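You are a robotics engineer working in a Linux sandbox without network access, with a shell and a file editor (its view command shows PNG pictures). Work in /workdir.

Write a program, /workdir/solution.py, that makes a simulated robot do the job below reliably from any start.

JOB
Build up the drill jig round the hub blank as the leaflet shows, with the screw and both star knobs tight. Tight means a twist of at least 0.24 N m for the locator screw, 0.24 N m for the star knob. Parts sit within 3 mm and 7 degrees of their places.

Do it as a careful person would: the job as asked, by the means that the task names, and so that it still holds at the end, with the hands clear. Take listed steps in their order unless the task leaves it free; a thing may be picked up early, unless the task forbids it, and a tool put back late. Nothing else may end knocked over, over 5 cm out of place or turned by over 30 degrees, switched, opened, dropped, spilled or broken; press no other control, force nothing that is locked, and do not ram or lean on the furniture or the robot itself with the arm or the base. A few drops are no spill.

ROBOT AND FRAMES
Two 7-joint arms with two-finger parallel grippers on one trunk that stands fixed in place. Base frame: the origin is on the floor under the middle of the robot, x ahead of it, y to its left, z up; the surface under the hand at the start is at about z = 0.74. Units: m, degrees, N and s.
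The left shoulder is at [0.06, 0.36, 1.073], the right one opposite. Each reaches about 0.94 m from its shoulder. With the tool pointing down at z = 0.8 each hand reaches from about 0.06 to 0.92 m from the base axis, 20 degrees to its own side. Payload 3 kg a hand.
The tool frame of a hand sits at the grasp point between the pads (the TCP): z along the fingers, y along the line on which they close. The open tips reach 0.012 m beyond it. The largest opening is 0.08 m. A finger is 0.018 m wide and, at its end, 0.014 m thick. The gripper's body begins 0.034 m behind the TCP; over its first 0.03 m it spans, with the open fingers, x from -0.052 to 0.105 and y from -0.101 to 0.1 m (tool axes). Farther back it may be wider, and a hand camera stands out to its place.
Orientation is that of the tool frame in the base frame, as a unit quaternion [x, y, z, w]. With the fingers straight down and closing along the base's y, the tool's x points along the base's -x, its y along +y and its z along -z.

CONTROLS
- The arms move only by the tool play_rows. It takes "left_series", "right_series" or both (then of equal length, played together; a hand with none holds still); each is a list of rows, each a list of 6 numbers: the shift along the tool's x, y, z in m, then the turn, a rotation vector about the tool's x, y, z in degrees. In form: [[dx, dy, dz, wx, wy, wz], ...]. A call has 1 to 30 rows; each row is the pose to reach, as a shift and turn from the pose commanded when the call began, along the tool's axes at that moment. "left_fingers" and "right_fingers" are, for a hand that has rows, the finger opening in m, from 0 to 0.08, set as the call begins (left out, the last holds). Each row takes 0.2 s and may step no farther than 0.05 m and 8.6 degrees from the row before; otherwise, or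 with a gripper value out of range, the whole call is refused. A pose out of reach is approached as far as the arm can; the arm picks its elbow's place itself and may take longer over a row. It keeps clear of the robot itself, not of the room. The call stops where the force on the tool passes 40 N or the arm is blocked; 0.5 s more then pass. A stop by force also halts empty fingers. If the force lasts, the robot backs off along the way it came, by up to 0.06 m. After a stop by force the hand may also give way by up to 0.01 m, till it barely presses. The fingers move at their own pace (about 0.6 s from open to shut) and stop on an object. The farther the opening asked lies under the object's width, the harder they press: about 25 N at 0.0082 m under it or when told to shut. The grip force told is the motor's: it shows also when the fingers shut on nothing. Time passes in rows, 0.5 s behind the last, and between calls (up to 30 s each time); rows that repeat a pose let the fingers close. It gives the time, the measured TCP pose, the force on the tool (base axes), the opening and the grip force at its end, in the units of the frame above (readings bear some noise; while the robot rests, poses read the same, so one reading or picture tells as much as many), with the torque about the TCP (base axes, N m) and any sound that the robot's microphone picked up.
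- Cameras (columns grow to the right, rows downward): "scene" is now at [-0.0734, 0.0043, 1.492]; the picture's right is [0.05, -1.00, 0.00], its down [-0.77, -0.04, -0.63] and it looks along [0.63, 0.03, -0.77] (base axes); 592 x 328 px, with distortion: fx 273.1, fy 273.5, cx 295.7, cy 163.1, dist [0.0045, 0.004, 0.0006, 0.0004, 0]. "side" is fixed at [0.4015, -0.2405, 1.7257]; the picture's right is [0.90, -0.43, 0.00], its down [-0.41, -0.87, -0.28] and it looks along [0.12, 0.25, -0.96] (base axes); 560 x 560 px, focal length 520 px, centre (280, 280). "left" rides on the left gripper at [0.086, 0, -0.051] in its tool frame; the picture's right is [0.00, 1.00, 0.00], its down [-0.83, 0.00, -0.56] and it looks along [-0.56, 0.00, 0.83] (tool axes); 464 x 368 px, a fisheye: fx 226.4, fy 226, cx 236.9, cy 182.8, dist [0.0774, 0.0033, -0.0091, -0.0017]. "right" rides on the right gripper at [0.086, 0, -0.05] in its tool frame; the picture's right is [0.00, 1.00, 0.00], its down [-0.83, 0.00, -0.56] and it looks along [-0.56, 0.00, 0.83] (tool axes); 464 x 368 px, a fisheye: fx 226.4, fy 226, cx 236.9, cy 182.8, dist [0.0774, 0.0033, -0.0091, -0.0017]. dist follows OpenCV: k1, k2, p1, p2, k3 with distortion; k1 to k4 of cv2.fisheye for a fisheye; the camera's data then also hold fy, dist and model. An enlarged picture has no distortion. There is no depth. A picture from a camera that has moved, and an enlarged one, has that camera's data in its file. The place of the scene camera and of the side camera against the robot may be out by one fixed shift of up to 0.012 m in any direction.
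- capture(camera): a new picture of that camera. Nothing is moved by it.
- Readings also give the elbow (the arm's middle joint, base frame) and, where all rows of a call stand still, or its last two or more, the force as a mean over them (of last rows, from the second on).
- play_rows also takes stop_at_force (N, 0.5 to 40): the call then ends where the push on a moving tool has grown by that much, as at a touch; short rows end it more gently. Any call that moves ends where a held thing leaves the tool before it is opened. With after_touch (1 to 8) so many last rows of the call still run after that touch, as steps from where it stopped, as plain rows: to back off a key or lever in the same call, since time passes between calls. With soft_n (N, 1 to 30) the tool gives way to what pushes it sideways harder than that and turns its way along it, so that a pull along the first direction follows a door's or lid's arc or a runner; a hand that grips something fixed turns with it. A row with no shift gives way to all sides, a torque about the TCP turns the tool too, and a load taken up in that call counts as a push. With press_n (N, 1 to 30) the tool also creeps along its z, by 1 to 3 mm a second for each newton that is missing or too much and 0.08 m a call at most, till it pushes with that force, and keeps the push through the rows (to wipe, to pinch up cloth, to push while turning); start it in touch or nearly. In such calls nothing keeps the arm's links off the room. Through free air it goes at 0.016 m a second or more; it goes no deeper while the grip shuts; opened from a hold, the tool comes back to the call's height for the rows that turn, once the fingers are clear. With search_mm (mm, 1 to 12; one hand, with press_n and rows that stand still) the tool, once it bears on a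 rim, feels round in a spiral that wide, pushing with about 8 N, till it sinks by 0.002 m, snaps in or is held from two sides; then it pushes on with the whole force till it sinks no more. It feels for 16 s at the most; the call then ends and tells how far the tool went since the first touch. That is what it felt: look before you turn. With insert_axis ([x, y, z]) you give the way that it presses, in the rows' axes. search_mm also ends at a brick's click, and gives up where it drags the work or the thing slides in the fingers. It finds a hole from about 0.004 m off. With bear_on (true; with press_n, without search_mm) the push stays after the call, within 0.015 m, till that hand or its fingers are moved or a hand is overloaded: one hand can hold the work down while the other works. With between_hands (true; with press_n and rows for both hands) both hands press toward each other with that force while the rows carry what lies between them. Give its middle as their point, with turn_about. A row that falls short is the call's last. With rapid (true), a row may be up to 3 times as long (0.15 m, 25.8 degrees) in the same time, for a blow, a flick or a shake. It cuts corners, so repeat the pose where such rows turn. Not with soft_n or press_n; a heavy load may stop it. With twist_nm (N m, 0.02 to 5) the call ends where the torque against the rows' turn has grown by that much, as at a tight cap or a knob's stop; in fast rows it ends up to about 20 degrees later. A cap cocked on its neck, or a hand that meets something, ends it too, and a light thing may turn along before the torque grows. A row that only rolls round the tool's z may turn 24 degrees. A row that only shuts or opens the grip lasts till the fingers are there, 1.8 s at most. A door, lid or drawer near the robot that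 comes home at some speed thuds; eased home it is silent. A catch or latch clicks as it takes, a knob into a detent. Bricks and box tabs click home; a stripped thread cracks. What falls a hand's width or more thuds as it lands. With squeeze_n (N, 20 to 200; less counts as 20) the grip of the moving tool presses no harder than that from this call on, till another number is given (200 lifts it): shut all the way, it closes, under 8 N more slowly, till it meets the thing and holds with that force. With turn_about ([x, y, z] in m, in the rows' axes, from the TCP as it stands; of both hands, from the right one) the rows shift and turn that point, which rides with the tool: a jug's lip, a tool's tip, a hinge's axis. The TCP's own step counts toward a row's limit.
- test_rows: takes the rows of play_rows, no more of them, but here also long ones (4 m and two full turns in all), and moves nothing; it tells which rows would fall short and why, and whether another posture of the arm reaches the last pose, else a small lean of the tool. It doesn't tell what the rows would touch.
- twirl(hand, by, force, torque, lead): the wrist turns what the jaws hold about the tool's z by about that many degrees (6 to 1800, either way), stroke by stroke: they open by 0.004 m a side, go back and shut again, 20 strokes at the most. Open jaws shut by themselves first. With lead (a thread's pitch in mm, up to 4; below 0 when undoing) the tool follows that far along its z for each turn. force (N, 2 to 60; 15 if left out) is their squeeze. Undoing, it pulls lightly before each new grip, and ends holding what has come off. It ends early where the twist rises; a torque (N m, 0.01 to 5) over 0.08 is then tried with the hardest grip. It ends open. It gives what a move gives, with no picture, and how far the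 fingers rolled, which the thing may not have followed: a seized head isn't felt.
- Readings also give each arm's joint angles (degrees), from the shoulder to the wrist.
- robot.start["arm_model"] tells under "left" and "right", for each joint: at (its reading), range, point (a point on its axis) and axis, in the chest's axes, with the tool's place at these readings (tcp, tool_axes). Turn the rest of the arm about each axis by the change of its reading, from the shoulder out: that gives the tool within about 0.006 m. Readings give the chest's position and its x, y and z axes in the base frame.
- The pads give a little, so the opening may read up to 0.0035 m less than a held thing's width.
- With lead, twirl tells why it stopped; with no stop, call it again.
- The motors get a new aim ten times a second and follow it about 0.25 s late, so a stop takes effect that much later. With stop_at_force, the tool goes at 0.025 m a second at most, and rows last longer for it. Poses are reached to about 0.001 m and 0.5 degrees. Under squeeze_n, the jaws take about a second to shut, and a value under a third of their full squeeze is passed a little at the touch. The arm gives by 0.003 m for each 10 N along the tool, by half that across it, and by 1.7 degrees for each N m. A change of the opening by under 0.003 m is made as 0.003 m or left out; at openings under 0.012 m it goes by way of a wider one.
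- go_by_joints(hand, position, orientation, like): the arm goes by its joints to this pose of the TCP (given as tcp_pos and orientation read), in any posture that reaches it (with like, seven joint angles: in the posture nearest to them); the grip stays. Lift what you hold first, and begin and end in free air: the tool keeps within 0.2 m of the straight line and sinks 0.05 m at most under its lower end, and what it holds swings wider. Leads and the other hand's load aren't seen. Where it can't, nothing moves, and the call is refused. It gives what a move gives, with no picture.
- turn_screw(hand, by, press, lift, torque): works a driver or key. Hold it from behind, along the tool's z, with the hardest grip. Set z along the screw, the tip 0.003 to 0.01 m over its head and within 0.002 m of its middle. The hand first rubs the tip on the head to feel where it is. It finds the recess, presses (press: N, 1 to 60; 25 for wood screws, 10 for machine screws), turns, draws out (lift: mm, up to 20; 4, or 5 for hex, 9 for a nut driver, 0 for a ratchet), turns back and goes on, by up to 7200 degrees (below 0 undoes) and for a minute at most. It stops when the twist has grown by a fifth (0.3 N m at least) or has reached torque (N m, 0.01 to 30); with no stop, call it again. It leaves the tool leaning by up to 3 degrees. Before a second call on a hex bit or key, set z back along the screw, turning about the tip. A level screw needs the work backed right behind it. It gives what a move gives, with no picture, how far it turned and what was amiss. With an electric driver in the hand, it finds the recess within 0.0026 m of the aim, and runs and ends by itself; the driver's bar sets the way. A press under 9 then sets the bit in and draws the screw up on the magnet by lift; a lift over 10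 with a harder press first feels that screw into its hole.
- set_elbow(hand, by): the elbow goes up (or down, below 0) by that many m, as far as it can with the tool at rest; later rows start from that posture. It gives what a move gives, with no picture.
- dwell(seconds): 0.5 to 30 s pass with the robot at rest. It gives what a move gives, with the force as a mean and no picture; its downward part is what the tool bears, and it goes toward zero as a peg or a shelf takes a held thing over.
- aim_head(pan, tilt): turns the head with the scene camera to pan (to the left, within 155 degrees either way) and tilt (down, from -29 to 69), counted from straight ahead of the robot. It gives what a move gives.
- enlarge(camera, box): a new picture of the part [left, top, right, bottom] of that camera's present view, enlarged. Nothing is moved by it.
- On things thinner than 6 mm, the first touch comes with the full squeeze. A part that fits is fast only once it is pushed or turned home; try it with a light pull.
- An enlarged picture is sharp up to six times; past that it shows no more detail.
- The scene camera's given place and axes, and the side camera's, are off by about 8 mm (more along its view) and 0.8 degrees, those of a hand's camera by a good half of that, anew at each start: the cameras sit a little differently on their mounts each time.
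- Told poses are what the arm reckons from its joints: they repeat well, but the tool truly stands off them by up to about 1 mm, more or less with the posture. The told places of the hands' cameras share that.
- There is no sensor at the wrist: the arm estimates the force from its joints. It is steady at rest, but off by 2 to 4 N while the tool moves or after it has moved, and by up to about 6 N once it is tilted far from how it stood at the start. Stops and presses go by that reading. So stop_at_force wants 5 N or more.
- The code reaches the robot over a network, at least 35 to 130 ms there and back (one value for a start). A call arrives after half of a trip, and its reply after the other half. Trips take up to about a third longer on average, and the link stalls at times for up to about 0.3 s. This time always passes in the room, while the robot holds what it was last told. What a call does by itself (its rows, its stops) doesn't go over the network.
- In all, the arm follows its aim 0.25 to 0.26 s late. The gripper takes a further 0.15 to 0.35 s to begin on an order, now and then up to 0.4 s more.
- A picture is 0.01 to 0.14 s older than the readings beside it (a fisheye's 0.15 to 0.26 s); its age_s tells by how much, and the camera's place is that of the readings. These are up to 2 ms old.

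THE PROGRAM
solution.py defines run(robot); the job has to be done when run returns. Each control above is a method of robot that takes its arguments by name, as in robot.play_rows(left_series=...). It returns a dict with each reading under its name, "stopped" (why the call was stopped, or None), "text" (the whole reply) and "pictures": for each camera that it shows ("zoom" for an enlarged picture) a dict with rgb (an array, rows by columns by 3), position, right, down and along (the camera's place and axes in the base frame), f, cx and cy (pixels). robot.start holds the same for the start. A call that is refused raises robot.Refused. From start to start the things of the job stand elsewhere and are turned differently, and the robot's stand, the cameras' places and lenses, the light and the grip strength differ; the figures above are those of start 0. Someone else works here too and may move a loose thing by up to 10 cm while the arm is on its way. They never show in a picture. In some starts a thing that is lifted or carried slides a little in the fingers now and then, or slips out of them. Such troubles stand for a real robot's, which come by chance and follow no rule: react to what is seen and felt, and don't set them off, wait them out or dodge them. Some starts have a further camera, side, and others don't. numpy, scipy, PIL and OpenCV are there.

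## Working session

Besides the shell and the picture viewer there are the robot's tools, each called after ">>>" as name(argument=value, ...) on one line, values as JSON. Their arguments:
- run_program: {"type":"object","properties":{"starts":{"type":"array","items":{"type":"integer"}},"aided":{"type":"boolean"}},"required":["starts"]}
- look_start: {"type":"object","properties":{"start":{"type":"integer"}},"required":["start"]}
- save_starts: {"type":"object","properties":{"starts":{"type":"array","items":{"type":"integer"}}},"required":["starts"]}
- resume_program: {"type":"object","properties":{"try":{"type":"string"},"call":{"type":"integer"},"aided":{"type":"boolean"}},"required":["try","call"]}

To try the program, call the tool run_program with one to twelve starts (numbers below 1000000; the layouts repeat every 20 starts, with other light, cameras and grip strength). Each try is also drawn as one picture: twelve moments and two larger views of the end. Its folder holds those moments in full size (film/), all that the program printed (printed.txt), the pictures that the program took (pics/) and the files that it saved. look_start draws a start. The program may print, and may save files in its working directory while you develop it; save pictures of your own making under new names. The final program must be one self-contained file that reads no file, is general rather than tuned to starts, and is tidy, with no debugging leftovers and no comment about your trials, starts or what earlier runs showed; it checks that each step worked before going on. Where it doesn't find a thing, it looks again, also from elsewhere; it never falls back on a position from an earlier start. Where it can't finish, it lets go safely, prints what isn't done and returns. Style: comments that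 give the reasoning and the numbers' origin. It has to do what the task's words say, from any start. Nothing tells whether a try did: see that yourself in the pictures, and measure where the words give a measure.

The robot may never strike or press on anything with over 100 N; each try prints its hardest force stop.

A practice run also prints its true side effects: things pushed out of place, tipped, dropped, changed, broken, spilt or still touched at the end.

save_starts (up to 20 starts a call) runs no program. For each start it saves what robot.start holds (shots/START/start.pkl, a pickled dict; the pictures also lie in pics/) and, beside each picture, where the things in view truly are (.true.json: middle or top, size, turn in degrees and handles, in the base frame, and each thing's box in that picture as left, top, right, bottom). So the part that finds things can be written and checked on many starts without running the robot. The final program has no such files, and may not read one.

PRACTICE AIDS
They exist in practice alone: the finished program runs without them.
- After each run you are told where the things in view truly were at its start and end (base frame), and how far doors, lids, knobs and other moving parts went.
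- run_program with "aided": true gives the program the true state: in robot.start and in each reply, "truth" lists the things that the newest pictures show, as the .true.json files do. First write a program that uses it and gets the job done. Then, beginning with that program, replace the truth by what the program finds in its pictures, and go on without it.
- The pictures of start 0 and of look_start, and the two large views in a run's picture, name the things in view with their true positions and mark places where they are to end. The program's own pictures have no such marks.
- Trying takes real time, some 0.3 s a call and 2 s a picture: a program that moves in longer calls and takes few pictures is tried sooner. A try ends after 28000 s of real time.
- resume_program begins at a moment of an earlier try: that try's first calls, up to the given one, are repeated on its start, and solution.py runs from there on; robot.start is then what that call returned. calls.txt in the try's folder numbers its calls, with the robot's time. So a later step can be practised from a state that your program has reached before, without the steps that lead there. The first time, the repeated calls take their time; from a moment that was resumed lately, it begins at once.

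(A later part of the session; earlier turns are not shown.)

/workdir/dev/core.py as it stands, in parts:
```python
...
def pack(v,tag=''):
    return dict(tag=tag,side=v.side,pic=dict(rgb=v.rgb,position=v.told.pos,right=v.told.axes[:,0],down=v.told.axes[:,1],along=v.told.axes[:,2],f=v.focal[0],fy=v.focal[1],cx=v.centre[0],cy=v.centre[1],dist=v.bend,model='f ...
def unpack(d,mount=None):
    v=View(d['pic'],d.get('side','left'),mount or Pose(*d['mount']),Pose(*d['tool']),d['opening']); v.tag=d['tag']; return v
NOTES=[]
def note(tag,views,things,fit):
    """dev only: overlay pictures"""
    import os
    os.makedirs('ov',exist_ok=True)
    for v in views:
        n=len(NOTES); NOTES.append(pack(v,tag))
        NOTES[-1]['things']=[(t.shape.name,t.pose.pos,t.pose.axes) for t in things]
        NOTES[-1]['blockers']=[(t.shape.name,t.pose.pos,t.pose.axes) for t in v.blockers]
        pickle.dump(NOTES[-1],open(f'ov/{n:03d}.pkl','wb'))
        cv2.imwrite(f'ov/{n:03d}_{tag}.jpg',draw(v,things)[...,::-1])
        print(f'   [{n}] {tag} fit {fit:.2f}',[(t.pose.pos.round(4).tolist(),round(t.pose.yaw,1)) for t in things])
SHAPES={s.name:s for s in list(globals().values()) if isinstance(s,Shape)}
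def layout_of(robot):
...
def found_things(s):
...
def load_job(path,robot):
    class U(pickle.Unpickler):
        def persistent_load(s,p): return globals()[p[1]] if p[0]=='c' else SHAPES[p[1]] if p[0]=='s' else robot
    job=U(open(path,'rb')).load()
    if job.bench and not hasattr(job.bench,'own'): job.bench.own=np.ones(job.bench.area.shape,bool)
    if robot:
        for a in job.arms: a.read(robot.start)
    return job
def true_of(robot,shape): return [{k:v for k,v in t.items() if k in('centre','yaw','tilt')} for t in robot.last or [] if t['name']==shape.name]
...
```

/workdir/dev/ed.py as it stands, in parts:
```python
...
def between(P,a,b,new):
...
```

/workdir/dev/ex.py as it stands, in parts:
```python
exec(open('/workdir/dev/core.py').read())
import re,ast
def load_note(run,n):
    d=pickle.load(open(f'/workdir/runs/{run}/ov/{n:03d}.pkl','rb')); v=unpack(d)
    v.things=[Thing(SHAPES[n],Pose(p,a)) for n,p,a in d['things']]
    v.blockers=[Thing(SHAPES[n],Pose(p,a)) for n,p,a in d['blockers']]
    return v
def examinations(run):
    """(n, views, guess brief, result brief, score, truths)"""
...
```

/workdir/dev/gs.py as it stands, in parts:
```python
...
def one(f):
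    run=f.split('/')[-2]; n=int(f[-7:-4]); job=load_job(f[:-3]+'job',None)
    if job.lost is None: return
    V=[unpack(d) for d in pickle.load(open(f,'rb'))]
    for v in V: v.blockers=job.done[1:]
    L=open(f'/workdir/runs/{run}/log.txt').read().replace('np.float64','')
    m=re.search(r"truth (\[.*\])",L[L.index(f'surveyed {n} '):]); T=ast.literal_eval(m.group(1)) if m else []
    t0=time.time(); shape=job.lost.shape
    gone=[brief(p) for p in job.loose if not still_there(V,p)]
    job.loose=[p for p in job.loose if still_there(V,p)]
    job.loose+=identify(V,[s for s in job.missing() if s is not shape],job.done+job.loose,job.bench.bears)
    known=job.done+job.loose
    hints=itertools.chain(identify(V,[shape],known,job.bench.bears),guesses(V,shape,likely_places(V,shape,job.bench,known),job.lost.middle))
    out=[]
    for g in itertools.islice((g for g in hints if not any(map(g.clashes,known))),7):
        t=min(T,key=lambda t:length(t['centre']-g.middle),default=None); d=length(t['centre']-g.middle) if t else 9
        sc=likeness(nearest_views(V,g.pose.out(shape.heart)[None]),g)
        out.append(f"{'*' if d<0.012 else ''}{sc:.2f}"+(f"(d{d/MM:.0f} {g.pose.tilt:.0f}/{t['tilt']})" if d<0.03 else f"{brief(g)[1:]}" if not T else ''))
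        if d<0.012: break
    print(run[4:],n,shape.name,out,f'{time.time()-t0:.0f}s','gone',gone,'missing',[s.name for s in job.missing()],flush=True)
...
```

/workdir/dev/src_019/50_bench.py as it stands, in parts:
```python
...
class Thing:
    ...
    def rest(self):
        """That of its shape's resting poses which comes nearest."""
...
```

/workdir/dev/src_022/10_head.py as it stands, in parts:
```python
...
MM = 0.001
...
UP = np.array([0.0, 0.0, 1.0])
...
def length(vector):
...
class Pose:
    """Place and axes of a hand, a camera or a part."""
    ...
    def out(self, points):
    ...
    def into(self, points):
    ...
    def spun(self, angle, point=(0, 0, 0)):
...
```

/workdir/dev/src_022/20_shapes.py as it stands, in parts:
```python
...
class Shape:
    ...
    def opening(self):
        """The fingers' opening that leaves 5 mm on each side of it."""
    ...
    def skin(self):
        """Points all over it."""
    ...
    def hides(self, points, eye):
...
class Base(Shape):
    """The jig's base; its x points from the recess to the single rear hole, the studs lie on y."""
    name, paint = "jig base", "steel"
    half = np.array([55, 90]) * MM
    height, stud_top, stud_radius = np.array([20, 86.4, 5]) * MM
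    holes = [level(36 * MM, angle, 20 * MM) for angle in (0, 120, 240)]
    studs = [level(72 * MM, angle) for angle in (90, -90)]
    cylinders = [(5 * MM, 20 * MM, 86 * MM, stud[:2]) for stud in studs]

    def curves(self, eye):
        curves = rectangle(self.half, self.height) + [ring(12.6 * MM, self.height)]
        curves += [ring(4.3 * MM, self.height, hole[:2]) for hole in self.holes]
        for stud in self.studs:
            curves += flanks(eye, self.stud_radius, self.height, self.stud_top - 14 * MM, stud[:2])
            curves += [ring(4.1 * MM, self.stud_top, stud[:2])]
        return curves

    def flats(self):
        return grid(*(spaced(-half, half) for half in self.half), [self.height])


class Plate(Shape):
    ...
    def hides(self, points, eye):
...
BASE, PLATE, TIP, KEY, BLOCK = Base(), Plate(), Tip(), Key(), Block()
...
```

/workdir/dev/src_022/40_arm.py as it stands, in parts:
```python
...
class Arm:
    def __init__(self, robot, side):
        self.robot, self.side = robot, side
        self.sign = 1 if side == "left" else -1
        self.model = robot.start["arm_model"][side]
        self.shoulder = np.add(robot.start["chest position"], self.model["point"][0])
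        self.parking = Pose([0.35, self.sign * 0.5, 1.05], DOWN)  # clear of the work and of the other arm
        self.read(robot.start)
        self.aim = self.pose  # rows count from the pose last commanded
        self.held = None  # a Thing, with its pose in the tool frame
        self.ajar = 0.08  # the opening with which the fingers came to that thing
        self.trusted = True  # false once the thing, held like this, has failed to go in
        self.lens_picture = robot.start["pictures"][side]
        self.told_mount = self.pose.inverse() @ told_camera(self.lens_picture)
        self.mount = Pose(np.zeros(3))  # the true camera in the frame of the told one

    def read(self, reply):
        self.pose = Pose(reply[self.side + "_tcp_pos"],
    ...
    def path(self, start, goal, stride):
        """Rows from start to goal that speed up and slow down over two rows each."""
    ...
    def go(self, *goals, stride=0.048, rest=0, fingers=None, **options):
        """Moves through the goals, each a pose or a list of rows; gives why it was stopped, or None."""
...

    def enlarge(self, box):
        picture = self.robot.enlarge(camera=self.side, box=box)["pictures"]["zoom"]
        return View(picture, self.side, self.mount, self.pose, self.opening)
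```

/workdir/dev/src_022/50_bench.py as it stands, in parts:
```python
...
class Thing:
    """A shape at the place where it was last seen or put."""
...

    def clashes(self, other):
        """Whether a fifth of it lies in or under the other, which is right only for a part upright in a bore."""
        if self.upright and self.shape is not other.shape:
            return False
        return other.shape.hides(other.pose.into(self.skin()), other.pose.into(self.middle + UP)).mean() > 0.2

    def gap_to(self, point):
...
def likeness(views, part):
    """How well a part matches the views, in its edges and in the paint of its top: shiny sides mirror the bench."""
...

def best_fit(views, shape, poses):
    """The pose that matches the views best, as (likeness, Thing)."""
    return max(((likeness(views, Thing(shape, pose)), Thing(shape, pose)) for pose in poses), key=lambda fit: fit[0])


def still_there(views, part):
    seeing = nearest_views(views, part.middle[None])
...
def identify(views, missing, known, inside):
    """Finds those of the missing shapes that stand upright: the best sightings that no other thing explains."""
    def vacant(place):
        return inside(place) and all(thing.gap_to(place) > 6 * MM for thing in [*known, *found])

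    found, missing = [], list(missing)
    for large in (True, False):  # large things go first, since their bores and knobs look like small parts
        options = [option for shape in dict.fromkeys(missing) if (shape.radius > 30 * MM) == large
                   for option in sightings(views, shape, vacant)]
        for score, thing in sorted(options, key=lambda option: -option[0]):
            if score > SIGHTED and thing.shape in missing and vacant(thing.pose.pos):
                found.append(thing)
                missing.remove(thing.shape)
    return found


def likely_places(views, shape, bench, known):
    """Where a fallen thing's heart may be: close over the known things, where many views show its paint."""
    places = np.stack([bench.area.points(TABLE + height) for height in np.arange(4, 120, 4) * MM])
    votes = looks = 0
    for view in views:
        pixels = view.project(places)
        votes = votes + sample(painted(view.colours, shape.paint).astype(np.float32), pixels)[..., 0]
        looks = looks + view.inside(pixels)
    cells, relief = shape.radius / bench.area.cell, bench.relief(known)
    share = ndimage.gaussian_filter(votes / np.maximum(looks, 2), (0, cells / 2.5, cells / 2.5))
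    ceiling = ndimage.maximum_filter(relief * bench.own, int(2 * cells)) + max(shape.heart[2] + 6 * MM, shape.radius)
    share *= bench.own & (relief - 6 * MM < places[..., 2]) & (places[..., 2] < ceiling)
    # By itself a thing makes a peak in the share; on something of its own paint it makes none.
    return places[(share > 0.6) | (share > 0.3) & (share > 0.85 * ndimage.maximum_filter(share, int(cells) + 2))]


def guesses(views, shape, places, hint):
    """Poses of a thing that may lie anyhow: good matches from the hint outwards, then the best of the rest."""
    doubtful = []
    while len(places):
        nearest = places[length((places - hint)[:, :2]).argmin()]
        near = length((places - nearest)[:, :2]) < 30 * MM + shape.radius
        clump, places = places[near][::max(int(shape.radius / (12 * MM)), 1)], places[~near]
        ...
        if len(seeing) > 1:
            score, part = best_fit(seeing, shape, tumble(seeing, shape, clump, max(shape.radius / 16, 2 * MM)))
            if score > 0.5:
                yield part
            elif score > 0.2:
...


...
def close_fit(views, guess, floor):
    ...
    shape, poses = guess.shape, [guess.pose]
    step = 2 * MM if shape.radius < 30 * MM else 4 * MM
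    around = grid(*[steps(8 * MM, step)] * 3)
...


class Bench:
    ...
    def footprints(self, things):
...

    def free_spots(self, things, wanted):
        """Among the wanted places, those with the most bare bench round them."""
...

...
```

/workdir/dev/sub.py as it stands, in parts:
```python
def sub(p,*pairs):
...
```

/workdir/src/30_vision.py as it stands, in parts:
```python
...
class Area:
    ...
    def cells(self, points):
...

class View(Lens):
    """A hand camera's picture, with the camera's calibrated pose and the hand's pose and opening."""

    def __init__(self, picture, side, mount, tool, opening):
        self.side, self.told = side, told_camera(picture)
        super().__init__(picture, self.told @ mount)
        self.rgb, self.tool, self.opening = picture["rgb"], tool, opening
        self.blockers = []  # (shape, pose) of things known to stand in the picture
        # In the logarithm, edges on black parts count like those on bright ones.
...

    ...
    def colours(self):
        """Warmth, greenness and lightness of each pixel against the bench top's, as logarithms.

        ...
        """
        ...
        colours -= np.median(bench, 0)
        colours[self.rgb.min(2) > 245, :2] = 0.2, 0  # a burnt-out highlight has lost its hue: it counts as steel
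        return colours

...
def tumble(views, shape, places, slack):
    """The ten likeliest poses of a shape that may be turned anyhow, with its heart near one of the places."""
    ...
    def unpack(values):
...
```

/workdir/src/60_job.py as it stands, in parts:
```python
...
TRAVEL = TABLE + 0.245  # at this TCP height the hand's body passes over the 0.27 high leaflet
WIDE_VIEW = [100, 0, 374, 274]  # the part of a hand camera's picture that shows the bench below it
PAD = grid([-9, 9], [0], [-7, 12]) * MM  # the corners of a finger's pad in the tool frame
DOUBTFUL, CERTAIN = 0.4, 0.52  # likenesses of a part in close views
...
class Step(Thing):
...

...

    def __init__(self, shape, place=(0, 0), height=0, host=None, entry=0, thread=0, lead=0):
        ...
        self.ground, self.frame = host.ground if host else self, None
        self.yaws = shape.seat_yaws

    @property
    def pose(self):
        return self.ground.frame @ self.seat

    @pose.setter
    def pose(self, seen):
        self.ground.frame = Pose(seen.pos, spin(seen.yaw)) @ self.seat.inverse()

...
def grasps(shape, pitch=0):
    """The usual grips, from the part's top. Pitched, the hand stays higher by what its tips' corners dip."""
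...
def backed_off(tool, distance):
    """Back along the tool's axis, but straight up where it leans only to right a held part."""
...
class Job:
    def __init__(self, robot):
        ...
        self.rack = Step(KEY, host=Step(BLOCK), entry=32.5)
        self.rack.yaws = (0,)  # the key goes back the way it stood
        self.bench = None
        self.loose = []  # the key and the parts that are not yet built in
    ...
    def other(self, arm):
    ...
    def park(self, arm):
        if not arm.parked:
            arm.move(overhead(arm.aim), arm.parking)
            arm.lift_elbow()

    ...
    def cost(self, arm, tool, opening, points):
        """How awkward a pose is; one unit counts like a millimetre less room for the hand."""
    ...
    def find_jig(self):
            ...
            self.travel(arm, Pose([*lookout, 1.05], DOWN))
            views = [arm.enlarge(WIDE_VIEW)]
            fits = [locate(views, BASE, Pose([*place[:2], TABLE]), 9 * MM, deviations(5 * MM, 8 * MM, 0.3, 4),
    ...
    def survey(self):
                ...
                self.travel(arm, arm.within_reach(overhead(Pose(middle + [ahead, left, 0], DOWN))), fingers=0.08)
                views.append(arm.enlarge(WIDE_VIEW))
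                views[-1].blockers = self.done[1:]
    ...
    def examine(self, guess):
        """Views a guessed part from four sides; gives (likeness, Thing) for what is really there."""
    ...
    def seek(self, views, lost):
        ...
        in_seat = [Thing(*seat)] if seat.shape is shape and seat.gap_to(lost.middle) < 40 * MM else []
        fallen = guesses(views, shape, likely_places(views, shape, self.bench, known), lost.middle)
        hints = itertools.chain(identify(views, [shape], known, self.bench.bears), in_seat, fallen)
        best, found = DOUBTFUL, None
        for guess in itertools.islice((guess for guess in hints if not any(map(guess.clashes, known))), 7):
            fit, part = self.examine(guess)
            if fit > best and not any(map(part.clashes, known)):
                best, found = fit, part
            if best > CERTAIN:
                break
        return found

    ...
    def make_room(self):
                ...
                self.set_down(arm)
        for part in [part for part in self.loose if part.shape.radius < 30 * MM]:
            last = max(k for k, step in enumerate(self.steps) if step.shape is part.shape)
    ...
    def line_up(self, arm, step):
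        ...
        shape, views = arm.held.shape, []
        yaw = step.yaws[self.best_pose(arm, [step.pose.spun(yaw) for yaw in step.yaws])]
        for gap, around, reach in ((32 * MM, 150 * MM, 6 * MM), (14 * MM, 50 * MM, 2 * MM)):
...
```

```bash
cd /workdir && cat > /tmp/a.py <<'E'
exec(open('/workdir/dev/ex.py').read())
def ref(rgb,q=12):
    logs = np.log(cv2.GaussianBlur(rgb[::2,::2].astype(np.float32), (0, 0), 0.7) + 8)
    colours = logs @ np.array([[1, -0.5, 1 / 3], [0, 1, 1 / 3], [-1, -0.5, 1 / 3]], np.float32)
    some = colours[::2, ::2].reshape(-1, 3)
    return np.median(some[abs(some[:, 0] - np.percentile(some[:, 0], q)) < 0.08],0)
for s in range(20):
    D=pickle.load(open(glob.glob(f'/workdir/runs/00[89]_start{100+s}/views.pkl')[0],'rb'))
    D=[d for d in D if 'survey' in d['tag'] or 'wide' in d['tag']]
    print(s,' '.join('%.2f'%ref(d['pic']['rgb'])[0] for d in D),'|',' '.join('%.2f'%ref(d['pic']['rgb'])[1] for d in D))
for r in sorted(glob.glob('/workdir/runs/02[124]*')):
    F=sorted(glob.glob(r+'/ov/*.pkl')); out={'left':[],'right':[]}
    for f in F:
        d=pickle.load(open(f,'rb'))
        if d['tag']=='close_in': out[d['side']].append(ref(d['pic']['rgb'],40)[0])
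    S=pickle.load(open(sorted(glob.glob(r+'/survey*.pkl'))[0],'rb'))
    print(r[-12:],[(k,np.median([ref(d['pic']['rgb'])[0] for d in S if d['side']==k]).round(2).item(),np.percentile(v,[5,25,50,75,95]).round(2).tolist()) for k,v in out.items() if v])
E
OMP_NUM_THREADS=1 python3 /tmp/a.py | sed -E 's/([0-9]\.[0-9]{2})[0-9]+/\1/g'
```

```text
0 -0.10 -0.10 -0.10 -0.11 -0.11 -0.11 -0.10 -0.09 -0.11 -0.10 -0.11 -0.10 | -0.01 -0.01 -0.01 -0.01 -0.01 -0.01 -0.02 -0.02 -0.02 -0.02 -0.02 -0.02
1 -0.16 -0.16 -0.16 -0.17 -0.17 -0.17 -0.16 -0.15 -0.16 -0.16 -0.17 -0.16 | 0.02 0.02 0.02 0.02 0.02 0.02 0.03 0.03 0.03 0.03 0.03 0.03
2 -0.15 -0.15 -0.15 -0.16 -0.16 -0.16 -0.10 -0.10 -0.11 -0.11 -0.11 -0.11 | 0.00 0.00 0.00 0.00 0.01 0.01 -0.00 -0.00 -0.00 -0.00 -0.00 -0.00
3 -0.16 -0.16 -0.17 -0.17 -0.18 -0.18 -0.30 -0.31 -0.32 -0.31 -0.32 -0.31 | -0.01 -0.01 -0.01 -0.01 -0.01 -0.01 -0.02 -0.01 -0.01 -0.01 -0.01 -0.01
4 -0.23 -0.21 -0.22 -0.23 -0.23 -0.23 -0.24 -0.25 -0.25 -0.25 -0.25 -0.25 | -0.00 -0.00 -0.00 -0.00 0.00 0.00 0.00 0.00 0.00 0.00 0.00 0.00
5 -0.26 -0.26 -0.27 -0.27 -0.27 -0.27 -0.21 -0.20 -0.21 -0.21 -0.22 -0.21 | -0.01 -0.01 -0.00 -0.00 -0.00 -0.00 -0.01 -0.01 -0.01 -0.01 -0.01 -0.01
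6 -0.12 -0.13 -0.12 -0.13 -0.14 -0.14 -0.10 -0.09 -0.10 -0.10 -0.11 -0.10 | -0.01 -0.01 -0.01 -0.01 -0.01 -0.01 0.00 0.00 0.00 0.00 0.00 0.00
7 -0.14 -0.14 -0.13 -0.15 -0.15 -0.14 -0.07 -0.06 -0.07 -0.08 -0.08 -0.07 | 0.00 0.00 0.00 0.00 0.00 0.00 -0.02 -0.02 -0.01 -0.02 -0.01 -0.01
8 -0.22 -0.22 -0.22 -0.22 -0.22 -0.23 -0.29 -0.29 -0.29 -0.29 -0.29 -0.29 | -0.00 0.00 0.00 0.00 0.00 0.00 -0.01 -0.01 -0.01 -0.01 -0.01 -0.01
9 -0.10 -0.09 -0.09 -0.10 -0.11 -0.10 -0.07 -0.07 -0.08 -0.07 -0.08 -0.07 | 0.03 0.03 0.03 0.03 0.03 0.03 0.02 0.02 0.02 0.02 0.02 0.02
10 -0.15 -0.15 -0.16 -0.16 -0.17 -0.17 -0.03 -0.02 -0.04 -0.04 -0.04 -0.04 | 0.01 0.01 0.01 0.01 0.01 0.01 0.01 0.01 0.01 0.01 0.01 0.01
11 -0.08 -0.08 -0.08 -0.08 -0.09 -0.09 -0.11 -0.12 -0.12 -0.12 -0.13 -0.12 | -0.01 -0.01 -0.01 -0.01 -0.01 -0.01 -0.02 -0.02 -0.02 -0.02 -0.02 -0.02
12 -0.01 -0.02 -0.02 -0.03 -0.03 -0.03 -0.05 -0.04 -0.05 -0.06 -0.06 -0.06 | 0.01 0.01 0.01 0.01 0.01 0.01 0.01 0.01 0.01 0.01 0.01 0.01
13 -0.18 -0.18 -0.17 -0.18 -0.18 -0.18 -0.22 -0.22 -0.22 -0.22 -0.23 -0.22 | -0.02 -0.02 -0.02 -0.02 -0.02 -0.02 -0.02 -0.02 -0.02 -0.02 -0.02 -0.02
14 -0.06 -0.06 -0.07 -0.07 -0.07 -0.08 0.03 0.04 0.02 0.02 0.02 0.03 | -0.01 -0.01 -0.01 -0.01 -0.01 -0.01 -0.02 -0.02 -0.02 -0.02 -0.02 -0.02
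15 -0.15 -0.15 -0.16 -0.16 -0.17 -0.17 -0.20 -0.19 -0.20 -0.20 -0.21 -0.20 | -0.00 -0.00 -0.00 -0.00 -0.00 -0.00 -0.02 -0.02 -0.01 -0.02 -0.01 -0.01
16 -0.17 -0.16 -0.16 -0.17 -0.17 -0.17 -0.13 -0.13 -0.14 -0.14 -0.14 -0.14 | 0.00 0.00 0.00 0.00 0.01 0.01 0.01 0.01 0.01 0.01 0.01 0.01
17 -0.21 -0.21 -0.21 -0.22 -0.22 -0.22 -0.14 -0.14 -0.15 -0.15 -0.15 -0.15 | 0.00 0.00 0.00 0.01 0.01 0.01 -0.00 -0.00 -0.00 -0.00 -0.00 -0.00
18 -0.11 -0.11 -0.11 -0.12 -0.12 -0.12 -0.17 -0.17 -0.18 -0.18 -0.18 -0.18 | 0.00 0.00 0.00 0.00 0.00 0.00 0.00 0.00 0.00 0.00 0.00 0.00
19 -0.16 -0.16 -0.15 -0.17 -0.17 -0.17 -0.18 -0.17 -0.19 -0.18 -0.19 -0.18 | 0.02 0.02 0.02 0.02 0.02 0.02 0.03 0.03 0.03 0.03 0.03 0.03
021_start602 [('left', -0.15, [-0.15, -0.15, -0.14, -0.13, 0.07]), ('right', -0.12, [-0.15, -0.14, -0.12, -0.05, 0.11])]
021_start607 [('left', -0.25, [-0.27, -0.26, -0.26, -0.09, -0.04]), ('right', -0.17, [-0.2, -0.18, -0.17, -0.15, 0.06])]
021_start611 [('left', 0.01, [0.01, 0.02, 0.04, 0.2, 0.24]), ('right', -0.11, [-0.15, -0.14, -0.13, -0.1, 0.07])]
021_start614 [('right', -0.21, [-0.23, -0.22, -0.22, -0.22, -0.21])]
022_start700 [('left', -0.15, [-0.16, -0.15, -0.14, -0.13, 0.01]), ('right', -0.21, [-0.24, -0.23, -0.22, -0.2, -0.17])]
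022_start703 [('left', -0.17, [-0.18, -0.17, -0.16, -0.15, -0.13]), ('right', -0.11, [-0.13, -0.12, -0.11, -0.09, -0.08])]
022_start706 [('left', -0.23, [-0.25, -0.25, -0.24, -0.23, -0.03]), ('right', -0.11, [-0.15, -0.14, -0.13, -0.11, -0.09])]
022_start709 [('left', -0.20, [-0.22, -0.21, -0.2, -0.19, -0.18]), ('right', -0.15, [-0.17, -0.16, -0.15, -0.13, -0.12])]
024_start805 [('left', -0.10, [-0.12, -0.11, -0.11, -0.1, 0.07]), ('right', -0.05, [-0.08, -0.07, -0.05, 0.13, 0.17])]
024_start810 [('right', -0.20, [-0.23, -0.22, -0.22, -0.21, -0.2])]
024_start815 [('left', -0.11, [-0.13, -0.11, -0.1, 0.05, 0.12]), ('right', -0.12, [-0.15, -0.13, -0.11, -0.07, 0.09])]
024_start817 [('left', -0.10, [-0.12, -0.11, -0.01, 0.09, 0.16]), ('right', -0.12, [-0.12, -0.12, -0.02, 0.08, 0.2])]
```

```bash
cd /workdir && python3 - <<'E'
exec(open('/workdir/dev/ed.py').read())
sub(V,('''class View(Lens):
    """A hand camera's picture, with the camera's calibrated pose and the hand's pose and opening."""

    def __init__(self, picture, side, mount, tool, opening):
''','''def log_colours(rgb):
    """Warmth, greenness and lightness of each pixel, as logarithms."""
    logs = np.log(cv2.GaussianBlur(rgb.astype(np.float32), (0, 0), 1.2) + 8)
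    return logs @ np.array([[1, -0.5, 1 / 3], [0, 1, 1 / 3], [-1, -0.5, 1 / 3]], np.float32)


def bench_hue(rgb):
    """The bench top's warmth and greenness: it is the bluest large surface in a wide view."""
    hues = log_colours(rgb)[::4, ::4, :2].reshape(-1, 2)
    return np.median(hues[abs(hues[:, 0] - np.percentile(hues[:, 0], 12)) < 0.08], 0)


class View(Lens):
    """A hand camera's picture, with the camera's calibrated pose and the hand's pose and opening."""

    def __init__(self, picture, side, mount, tool, opening, hue):
'''),('''        self.rgb, self.tool, self.opening = picture["rgb"], tool, opening
''','''        self.rgb, self.tool, self.opening, self.hue = picture["rgb"], tool, opening, hue
'''))
between(V,'''        """Warmth, greenness and lightness of each pixel against the bench top's, as logarithms.''','''        colours[self.rgb.min(2) > 245''','''        """Each pixel's colour against the bench top's, which takes out the camera's cast and exposure."""
        colours = log_colours(self.rgb) - np.float32([*self.hue, 0])
        bench = length(colours[..., :2]) < 0.08
        colours[..., 2] -= np.median(colours[bench, 2] if bench.mean() > 0.01 else colours[..., 2])
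''')
sub(A,('''        self.mount = Pose(np.zeros(3))  # the true camera in the frame of the told one
''','''        self.mount = Pose(np.zeros(3))  # the true camera in the frame of the told one
        self.hue = None  # the bench top's, as this camera renders it
'''),('''    def enlarge(self, box):
''','''    def overview(self):
        """A wide picture of the bench below the hand."""
        view = self.enlarge([100, 0, 374, 274])  # the rest of the fisheye's picture shows the hand and the room
        self.hue = view.hue = bench_hue(view.rgb)
        return view

    def enlarge(self, box):
'''),('self.pose, self.opening)\n','self.pose, self.opening, self.hue)\n'))
sub(J,('''WIDE_VIEW = [100, 0, 374, 274]  # the part of a hand camera's picture that shows the bench below it
''',''),('views = [arm.enlarge(WIDE_VIEW)]','views = [arm.overview()]'),('views.append(arm.enlarge(WIDE_VIEW))','views.append(arm.overview())'))
sub(S,('''    height, stud_top, stud_radius = np.array([20, 86.4, 5]) * MM
''','''    height, radius, stud_top, stud_radius = np.array([20, 105, 86.4, 5]) * MM
'''),('''    @property
    def heart(self):''','''    @property
    def small(self):
        """Whether it is too small for another part to come to rest on it."""
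        return self.radius < 30 * MM

    @property
    def heart(self):'''))
sub(B,('''    def clashes(self, other):''','''    def covers(self, points):
        """Which points lie in or under it."""
        return self.shape.hides(self.pose.into(points), self.pose.into(self.middle + UP))

    def clashes(self, other):'''),
('''        if self.upright and self.shape is not other.shape:
            return False
        return other.shape.hides(other.pose.into(self.skin()), other.pose.into(self.middle + UP)).mean() > 0.2
''','''        return (self.shape is other.shape or not self.upright) and other.covers(self.skin()).mean() > 0.2
'''),
('''    for large in (True, False):  # large things go first, since their bores and knobs look like small parts
        options = [option for shape in dict.fromkeys(missing) if (shape.radius > 30 * MM) == large
''','''    for small in (False, True):  # large things go first, since their bores and knobs look like small parts
        options = [option for shape in dict.fromkeys(missing) if shape.small == small
'''),
('''    return places[(share > 0.6) | (share > 0.3) & (share > 0.85 * ndimage.maximum_filter(share, int(cells) + 2))]
''','''    places = places[(share > 0.6) | (share > 0.3) & (share > 0.85 * ndimage.maximum_filter(share, int(cells) + 2))]
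    for thing in known:
        if thing.shape.small:
            places = places[~thing.covers(places - 8 * MM * UP)]
    return places
'''),
('''def guesses(views, shape, places, hint):
    """Poses of a thing that may lie anyhow: good matches from the hint outwards, then the best of the rest."""
    doubtful = []
''','''def guesses(views, shape, bench, known, hint):
    """Poses of a thing that may lie anyhow: good matches from the hint outwards, then the best of the rest."""
    places, doubtful = likely_places(views, shape, bench, known), []
'''),
('''            score, part = best_fit(seeing, shape, tumble(seeing, shape, clump, max(shape.radius / 16, 2 * MM)))
''','''            parts = (Thing(shape, pose) for pose in tumble(seeing, shape, clump, max(shape.radius / 16, 2 * MM)))
            score, part = max(((likeness(seeing, part) * bench.credit(part, known), part) for part in parts),
                              key=lambda fit: fit[0])
'''),
('''def best_fit(views, shape, poses):
    """The pose that matches the views best, as (likeness, Thing)."""
    return max(((likeness(views, Thing(shape, pose)), Thing(shape, pose)) for pose in poses), key=lambda fit: fit[0])


''',''),
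('2 * MM if shape.radius < 30 * MM else 4 * MM','2 * MM if shape.small else 4 * MM'),
('''    def free_spots(self, things, wanted):''','''    def credit(self, part, known):
        """What a part's likeness is worth: nothing inside a known thing, and more where the bench was bare."""
        if any(map(part.clashes, known)):
            return 0
        return 1 + 0.7 * (self.bare & ~self.footprints(known))[self.area.cells(part.skin())].mean()

    def free_spots(self, things, wanted):'''))
sub(J,('''        fallen = guesses(views, shape, likely_places(views, shape, self.bench, known), lost.middle)
''','''        fallen = guesses(views, shape, self.bench, known, lost.middle)
'''),('''        for guess in itertools.islice((guess for guess in hints if not any(map(guess.clashes, known))), 7):
            fit, part = self.examine(guess)
            if fit > best and not any(map(part.clashes, known)):
                best, found = fit, part
            if best > CERTAIN:
                break
''','''        for guess in itertools.islice((guess for guess in hints if self.bench.credit(guess, known)), 7):
            fit, part = self.examine(guess)
            score = fit * self.bench.credit(part, known)
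            if score > best:
                best, found = score, part
                if fit > CERTAIN:
                    break
'''),('part.shape.radius < 30 * MM','part.shape.small'),
('''        self.yaws = shape.seat_yaws
''','''        self.yaws, self.handicaps = shape.seat_yaws, 0
'''),('''        self.rack.yaws = (0,)  # the key goes back the way it stood
''','''        self.rack.yaws, self.rack.handicaps = (0, 180), (0, 1000)  # if the hand can, the key goes back as it stood
'''),('for yaw in step.yaws])]','for yaw in step.yaws], step.handicaps)]'),
('''            if not arm.parked:
                arm.go(backed_off(arm.aim, 25 * MM), stride=5 * MM)
''','''            if not arm.parked and arm.aim.pos[2] < TRAVEL + 25 * MM:
                arm.go(backed_off(arm.aim, 25 * MM), stride=5 * MM)
'''))
sub('/workdir/dev/core.py',("d['opening']); v.tag","d['opening'],d['hue'] if d.get('hue') is not None else bench_hue(d['pic']['rgb'])); v.tag"),("return dict(tag=tag,side=v.side,","return dict(tag=tag,hue=v.hue,side=v.side,"),
("    if robot:\n        for a in job.arms: a.read(robot.start)\n","""    import os
    S=pickle.load(open(sorted(glob.glob(os.path.dirname(path).replace('/state','')+'/survey*.pkl') or glob.glob(os.environ.get('HUE','/workdir/runs/024_start810')+'/survey014.pkl'))[0],'rb'))
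    for a in job.arms:
        if not hasattr(a,'hue'): a.hue=bench_hue([d for d in S if d['side']==a.side][0]['pic']['rgb'])
    for s in job.steps:
        if not hasattr(s,'handicaps'): s.handicaps=0
    job.rack.yaws,job.rack.handicaps=(0,180),(0,1000)
    if robot:
        for a in job.arms: a.read(robot.start)
"""))
sub('/workdir/dev/ex.py',("v=unpack(d)\n","""v=unpack(d)
    if run not in HUES:
        S=pickle.load(open(sorted(glob.glob(f'/workdir/runs/{run}/survey*.pkl'))[0],'rb')); HUES[run]={x['side']:bench_hue(x['pic']['rgb']) for x in S}
    v.hue=HUES[run][v.side]
"""),("import re,ast\n","import re,ast\nHUES={}\n"))
sub('/workdir/dev/gs.py',("guesses(V,shape,likely_places(V,shape,job.bench,known),job.lost.middle)","guesses(V,shape,job.bench,known,job.lost.middle)"),("not any(map(g.clashes,known))","job.bench.credit(g,known)"),("{sc:.2f}","{sc:.2f}x{job.bench.credit(g,known):.1f}"))
E
python3 dev/lint.py | tail -4; sed -n '/def colours/,/return colours/p' src/30_vision.py
cat > /tmp/a.py <<'E'
exec(open('/workdir/dev/core.py').read())
r='/workdir/runs/024_start810/'
job=load_job(r+'survey017.job',None)
for s in range(20):
    k=[t for t in found_things(s) if t.shape is KEY][0]
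    print(s,k.pose.pos.round(2),round(k.pose.yaw),[[round(job.cost(a,k.pose.spun(y)@grasps(KEY)[0].tool,0.03,np.zeros((0,3))),1) for y in (0,180)] for a in job.arms])
E
OMP_NUM_THREADS=1 python3 /tmp/a.py | sed 's/np.float64//g'
```

```text
unused local set_down bottom
unknown attrs ['Refused', '_replace', 'play_rows', 'set_elbow', 'setter', 'start', 'turn_screw', 'twirl', 'x']
never used []
long lines [] lines 1927
    def colours(self):
        """Each pixel's colour against the bench top's, which takes out the camera's cast and exposure."""
        colours = log_colours(self.rgb) - np.float32([*self.hue, 0])
        bench = length(colours[..., :2]) < 0.08
        colours[..., 2] -= np.median(colours[bench, 2] if bench.mean() > 0.01 else colours[..., 2])
        colours[self.rgb.min(2) > 245, :2] = 0.2, 0  # a burnt-out highlight has lost its hue: it counts as steel
        return colours
0 [ 0.47 -0.16  0.74] 88 [[inf, (0.1)], [(0.3), inf]]
1 [ 0.47 -0.19  0.74] 80 [[inf, (0.0)], [(0.2), inf]]
2 [ 0.47 -0.22  0.74] 98 [[inf, (0.5)], [(0.6), (2.4)]]
3 [ 0.45 -0.13  0.74] 92 [[inf, (0.1)], [(0.3), inf]]
4 [ 0.31 -0.23  0.74] 92 [[inf, (0.4)], [(1.6), inf]]
5 [ 0.46 -0.18  0.74] 90 [[inf, (0.2)], [(0.4), inf]]
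6 [ 0.41 -0.1   0.74] 76 [[inf, (0.1)], [(0.1), inf]]
7 [ 0.31 -0.2   0.74] 78 [[inf, (0.1)], [(0.0), inf]]
8 [ 0.35 -0.24  0.74] 90 [[inf, (0.3)], [(0.4), inf]]
9 [ 0.36 -0.15  0.74] 78 [[inf, (0.0)], [(0.0), inf]]
10 [ 0.34 -0.11  0.74] 80 [[inf, (0.1)], [(0.1), inf]]
11 [ 0.48 -0.26  0.74] 101 [[inf, (1.8)], [(0.7), (2.3)]]
12 [ 0.46 -0.2   0.74] 81 [[inf, (0.0)], [(0.2), inf]]
13 [ 0.34 -0.16  0.74] 99 [[inf, (0.4)], [(0.3), inf]]
14 [ 0.35 -0.25  0.74] 82 [[inf, (0.2)], [(0.3), inf]]
15 [ 0.38 -0.19  0.74] 82 [[inf, (0.1)], [(0.1), inf]]
16 [ 0.38 -0.09  0.74] 69 [[inf, (0.2)], [(0.3), inf]]
17 [ 0.45 -0.23  0.74] 73 [[inf, (0.2)], [(0.2), inf]]
18 [ 0.41 -0.18  0.74] 88 [[inf, (0.2)], [(0.3), inf]]
19 [ 0.45 -0.14  0.74] 93 [[inf, (0.2)], [(0.3), inf]]
```

```bash
cd /workdir && (time OMP_NUM_THREADS=1 timeout 570 python3 dev/gs.py 024_start810 024_start815 024_start817) 2>&1 | sed 's/np.float64//g' | cut -c1-300
```

```text
start810 17 centre locator ['*0.31x1.7(d9 142/90)'] 7s gone [('rest butt', 0.399, 0.164, 0.75, 0)] missing ['centre locator']
start810 73 centre locator ['*0.34x1.7(d3 162/90)'] 8s gone [] missing ['centre locator']
start810 45 centre locator ['0.36x1.5', '0.44x1.3', '0.37x1.5', '0.34x1.7', '0.35x1.4', '*0.28x1.7(d11 105/90)'] 134s gone [] missing ['centre locator']
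start810 101 centre locator ['0.40x1.3', '0.47x1.2', '0.48x1.2', '0.43x1.3', '0.44x1.3', '0.42x1.2', '*0.28x1.7(d12 81/90)'] 145s gone [] missing ['centre locator']
start810 157 centre locator ['*0.35x1.7(d11 62/90)'] 6s gone [] missing ['centre locator']
start810 129 centre locator ['0.34x1.6', '0.49x1.2', '0.41x1.3', '0.40x1.2', '0.32x1.5', '0.27x1.7', '0.40x1.0'] 138s gone [] missing ['centre locator']
start815 17 centre locator ['*0.72x1.0(d1 174/0)'] 8s gone [] missing ['centre locator']
start815 76 hex key ['0.68x1.6(0.746, 0.1, 0.773, 118)'] 25s gone [('star knob', 0.325, -0.048, 0.749, 0)] missing ['hex key']
start810 185 centre locator ['0.43x1.2', '0.42x1.4', '0.43x1.3', '0.41x1.2', '0.33x1.4', '0.32x1.5', '0.30x1.5'] 152s gone [] missing ['centre locator']
start815 83 hex key ['0.66x1.6(0.749, 0.103, 0.766, 109)'] 19s gone [] missing ['hex key']
start815 89 hex key ['0.50x1.6(0.744, 0.105, 0.772, 117)'] 19s gone [] missing ['hex key']
start815 96 hex key ['0.70x1.6(0.738, 0.099, 0.747, 91)'] 17s gone [] missing ['hex key']
start815 103 hex key ['0.69x1.6(0.736, 0.098, 0.749, 92)'] 13s gone [] missing ['hex key']
start815 247 spacer sleeve ['0.57x1.0', '0.48x1.3', '0.46x1.3', '0.51x1.0', '0.50x1.2', '0.51x1.2', '0.49x1.0'] 169s gone [] missing ['spacer sleeve']
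start815 203 spacer sleeve ['0.50x1.2', '*0.38x1.3(d6 90/90)'] 181s gone [] missing ['spacer sleeve']
start815 275 spacer sleeve ['*0.17x1.3(d6 87/90)'] 8s gone [] missing ['spacer sleeve']
start815 297 spacer sleeve ['*0.43x1.3(d6 90/90)'] 8s gone [] missing ['spacer sleeve']
start815 420 small drill bush ['*0.31x1.7(d6 0/90)'] 1s gone [] missing ['small drill bush']
start815 460 small drill bush ['*0.46x1.6(d3 0/180)'] 2s gone [] missing ['small drill bush']
start815 385 large drill bush ['*0.71x1.7(d1 0/0)'] 10s gone [] missing ['large drill bush']
start817 23 centre locator ['*0.56x1.0(d1 3/0)'] 9s gone [] missing ['centre locator']
start817 51 centre locator ['*0.61x1.0(d2 7/0)'] 8s gone [] missing ['centre locator']
start817 90 hex key ['0.65x1.3(0.627, -0.024, 0.766, 88)'] 15s gone [] missing ['hex key']

real	9m19.759s
user	18m12.611s
sys	0m6.840s
```

```bash
cd /workdir; ls; ls src dev; wc -l src/*.py; ls runs | tail -5
```

```text
alltruth.pkl
dev
pics
runs
shots
solution.py
src
start0
dev:
__pycache__
cal0.py
core.py
costs.py
ed.py
ex.py
exall.py
found.pkl
gs.py
idall.py
inject.py
lg.sh
lib0.py
lint.py
m0_left.npy
main.py
mk.sh
mont.py
mounts.pkl
src_019
src_021
src_022
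sub.py
tg.py
tgm.py
tp.py
x1.py
x2.py
x3.py
x4.py
x5.py
x6.py

src:
10_head.py
20_shapes.py
30_vision.py
40_arm.py
50_bench.py
60_job.py
  122 src/10_head.py
  296 src/20_shapes.py
  317 src/30_vision.py
  225 src/40_arm.py
  269 src/50_bench.py
  698 src/60_job.py
 1927 total
023_start709
024_start805
024_start810
024_start815
024_start817
```

```bash
cd /workdir; diff -r dev/src_022 src | head -400
```

```text
diff -r dev/src_022/20_shapes.py src/20_shapes.py
89a90,94
>     def small(self):
>         """Whether it is too small for another part to come to rest on it."""
>         return self.radius < 30 * MM
> 
>     @property
153c158
<     height, stud_top, stud_radius = np.array([20, 86.4, 5]) * MM
---
>     height, radius, stud_top, stud_radius = np.array([20, 105, 86.4, 5]) * MM
diff -r dev/src_022/30_vision.py src/30_vision.py
67a68,79
> def log_colours(rgb):
>     """Warmth, greenness and lightness of each pixel, as logarithms."""
>     logs = np.log(cv2.GaussianBlur(rgb.astype(np.float32), (0, 0), 1.2) + 8)
>     return logs @ np.array([[1, -0.5, 1 / 3], [0, 1, 1 / 3], [-1, -0.5, 1 / 3]], np.float32)
> 
> 
> def bench_hue(rgb):
>     """The bench top's warmth and greenness: it is the bluest large surface in a wide view."""
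>     hues = log_colours(rgb)[::4, ::4, :2].reshape(-1, 2)
>     return np.median(hues[abs(hues[:, 0] - np.percentile(hues[:, 0], 12)) < 0.08], 0)
> 
> 
71c83
<     def __init__(self, picture, side, mount, tool, opening):
---
>     def __init__(self, picture, side, mount, tool, opening, hue):
74c86
<         self.rgb, self.tool, self.opening = picture["rgb"], tool, opening
---
>         self.rgb, self.tool, self.opening, self.hue = picture["rgb"], tool, opening, hue
82,91c94,97
<         """Warmth, greenness and lightness of each pixel against the bench top's, as logarithms.
< 
<         The colour cast changes from picture to picture. The bench top serves as
<         the reference because it is the bluest large surface in sight.
<         """
<         logs = np.log(cv2.GaussianBlur(self.rgb.astype(np.float32), (0, 0), 1.2) + 8)
<         colours = logs @ np.array([[1, -0.5, 1 / 3], [0, 1, 1 / 3], [-1, -0.5, 1 / 3]], np.float32)
<         some = colours[::4, ::4].reshape(-1, 3)
<         bench = some[abs(some[:, 0] - np.percentile(some[:, 0], 12)) < 0.08]
<         colours -= np.median(bench, 0)
---
>         """Each pixel's colour against the bench top's, which takes out the camera's cast and exposure."""
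>         colours = log_colours(self.rgb) - np.float32([*self.hue, 0])
>         bench = length(colours[..., :2]) < 0.08
>         colours[..., 2] -= np.median(colours[bench, 2] if bench.mean() > 0.01 else colours[..., 2])
diff -r dev/src_022/40_arm.py src/40_arm.py
28a29
>         self.hue = None  # the bench top's, as this camera renders it
213a215,220
>     def overview(self):
>         """A wide picture of the bench below the hand."""
>         view = self.enlarge([100, 0, 374, 274])  # the rest of the fisheye's picture shows the hand and the room
>         self.hue = view.hue = bench_hue(view.rgb)
>         return view
> 
216c223
<         return View(picture, self.side, self.mount, self.pose, self.opening)
---
>         return View(picture, self.side, self.mount, self.pose, self.opening, self.hue)
diff -r dev/src_022/50_bench.py src/50_bench.py
70a71,74
>     def covers(self, points):
>         """Which points lie in or under it."""
>         return self.shape.hides(self.pose.into(points), self.pose.into(self.middle + UP))
> 
73,75c77
<         if self.upright and self.shape is not other.shape:
<             return False
<         return other.shape.hides(other.pose.into(self.skin()), other.pose.into(self.middle + UP)).mean() > 0.2
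---
>         return (self.shape is other.shape or not self.upright) and other.covers(self.skin()).mean() > 0.2
100,104d101
< def best_fit(views, shape, poses):
<     """The pose that matches the views best, as (likeness, Thing)."""
<     return max(((likeness(views, Thing(shape, pose)), Thing(shape, pose)) for pose in poses), key=lambda fit: fit[0])
< 
< 
132,133c129,130
<     for large in (True, False):  # large things go first, since their bores and knobs look like small parts
<         options = [option for shape in dict.fromkeys(missing) if (shape.radius > 30 * MM) == large
---
>     for small in (False, True):  # large things go first, since their bores and knobs look like small parts
>         options = [option for shape in dict.fromkeys(missing) if shape.small == small
155c152,156
<     return places[(share > 0.6) | (share > 0.3) & (share > 0.85 * ndimage.maximum_filter(share, int(cells) + 2))]
---
>     places = places[(share > 0.6) | (share > 0.3) & (share > 0.85 * ndimage.maximum_filter(share, int(cells) + 2))]
>     for thing in known:
>         if thing.shape.small:
>             places = places[~thing.covers(places - 8 * MM * UP)]
>     return places
158c159
< def guesses(views, shape, places, hint):
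---
> def guesses(views, shape, bench, known, hint):
160c161
<     doubtful = []
---
>     places, doubtful = likely_places(views, shape, bench, known), []
167c168,170
<             score, part = best_fit(seeing, shape, tumble(seeing, shape, clump, max(shape.radius / 16, 2 * MM)))
---
>             parts = (Thing(shape, pose) for pose in tumble(seeing, shape, clump, max(shape.radius / 16, 2 * MM)))
>             score, part = max(((likeness(seeing, part) * bench.credit(part, known), part) for part in parts),
>                               key=lambda fit: fit[0])
188c191
<     step = 2 * MM if shape.radius < 30 * MM else 4 * MM
---
>     step = 2 * MM if shape.small else 4 * MM
248a252,257
> 
>     def credit(self, part, known):
>         """What a part's likeness is worth: nothing inside a known thing, and more where the bench was bare."""
>         if any(map(part.clashes, known)):
>             return 0
>         return 1 + 0.7 * (self.bare & ~self.footprints(known))[self.area.cells(part.skin())].mean()
diff -r dev/src_022/60_job.py src/60_job.py
6d5
< WIDE_VIEW = [100, 0, 374, 274]  # the part of a hand camera's picture that shows the bench below it
23c22
<         self.yaws = shape.seat_yaws
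---
>         self.yaws, self.handicaps = shape.seat_yaws, 0
156c155
<         self.rack.yaws = (0,)  # the key goes back the way it stood
---
>         self.rack.yaws, self.rack.handicaps = (0, 180), (0, 1000)  # if the hand can, the key goes back as it stood
253c252
<             views = [arm.enlarge(WIDE_VIEW)]
---
>             views = [arm.overview()]
291c290
<                 views.append(arm.enlarge(WIDE_VIEW))
---
>                 views.append(arm.overview())
320c319
<         fallen = guesses(views, shape, likely_places(views, shape, self.bench, known), lost.middle)
---
>         fallen = guesses(views, shape, self.bench, known, lost.middle)
323c322
<         for guess in itertools.islice((guess for guess in hints if not any(map(guess.clashes, known))), 7):
---
>         for guess in itertools.islice((guess for guess in hints if self.bench.credit(guess, known)), 7):
325,328c324,328
<             if fit > best and not any(map(part.clashes, known)):
<                 best, found = fit, part
<             if best > CERTAIN:
<                 break
---
>             score = fit * self.bench.credit(part, known)
>             if score > best:
>                 best, found = score, part
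>                 if fit > CERTAIN:
>                     break
525c525
<         for part in [part for part in self.loose if part.shape.radius < 30 * MM]:
---
>         for part in [part for part in self.loose if part.shape.small]:
535c535
<         yaw = step.yaws[self.best_pose(arm, [step.pose.spun(yaw) for yaw in step.yaws])]
---
>         yaw = step.yaws[self.best_pose(arm, [step.pose.spun(yaw) for yaw in step.yaws], step.handicaps)]
558c558,560
<             if arm.pose.pos[2] - goal.pos[2] < min(2 * MM, 0.3 * entry):
---
>             offset = arm.pose.pos - goal.pos
>             # Farther aside than it feels round, a search has dragged the jig along: then the thing is in.
>             if offset[2] < min(2 * MM, 0.4 * entry) or length(offset[:2]) > 5 * MM:
656c658
<             if not arm.parked:
---
>             if not arm.parked and arm.aim.pos[2] < TRAVEL + 25 * MM:
```

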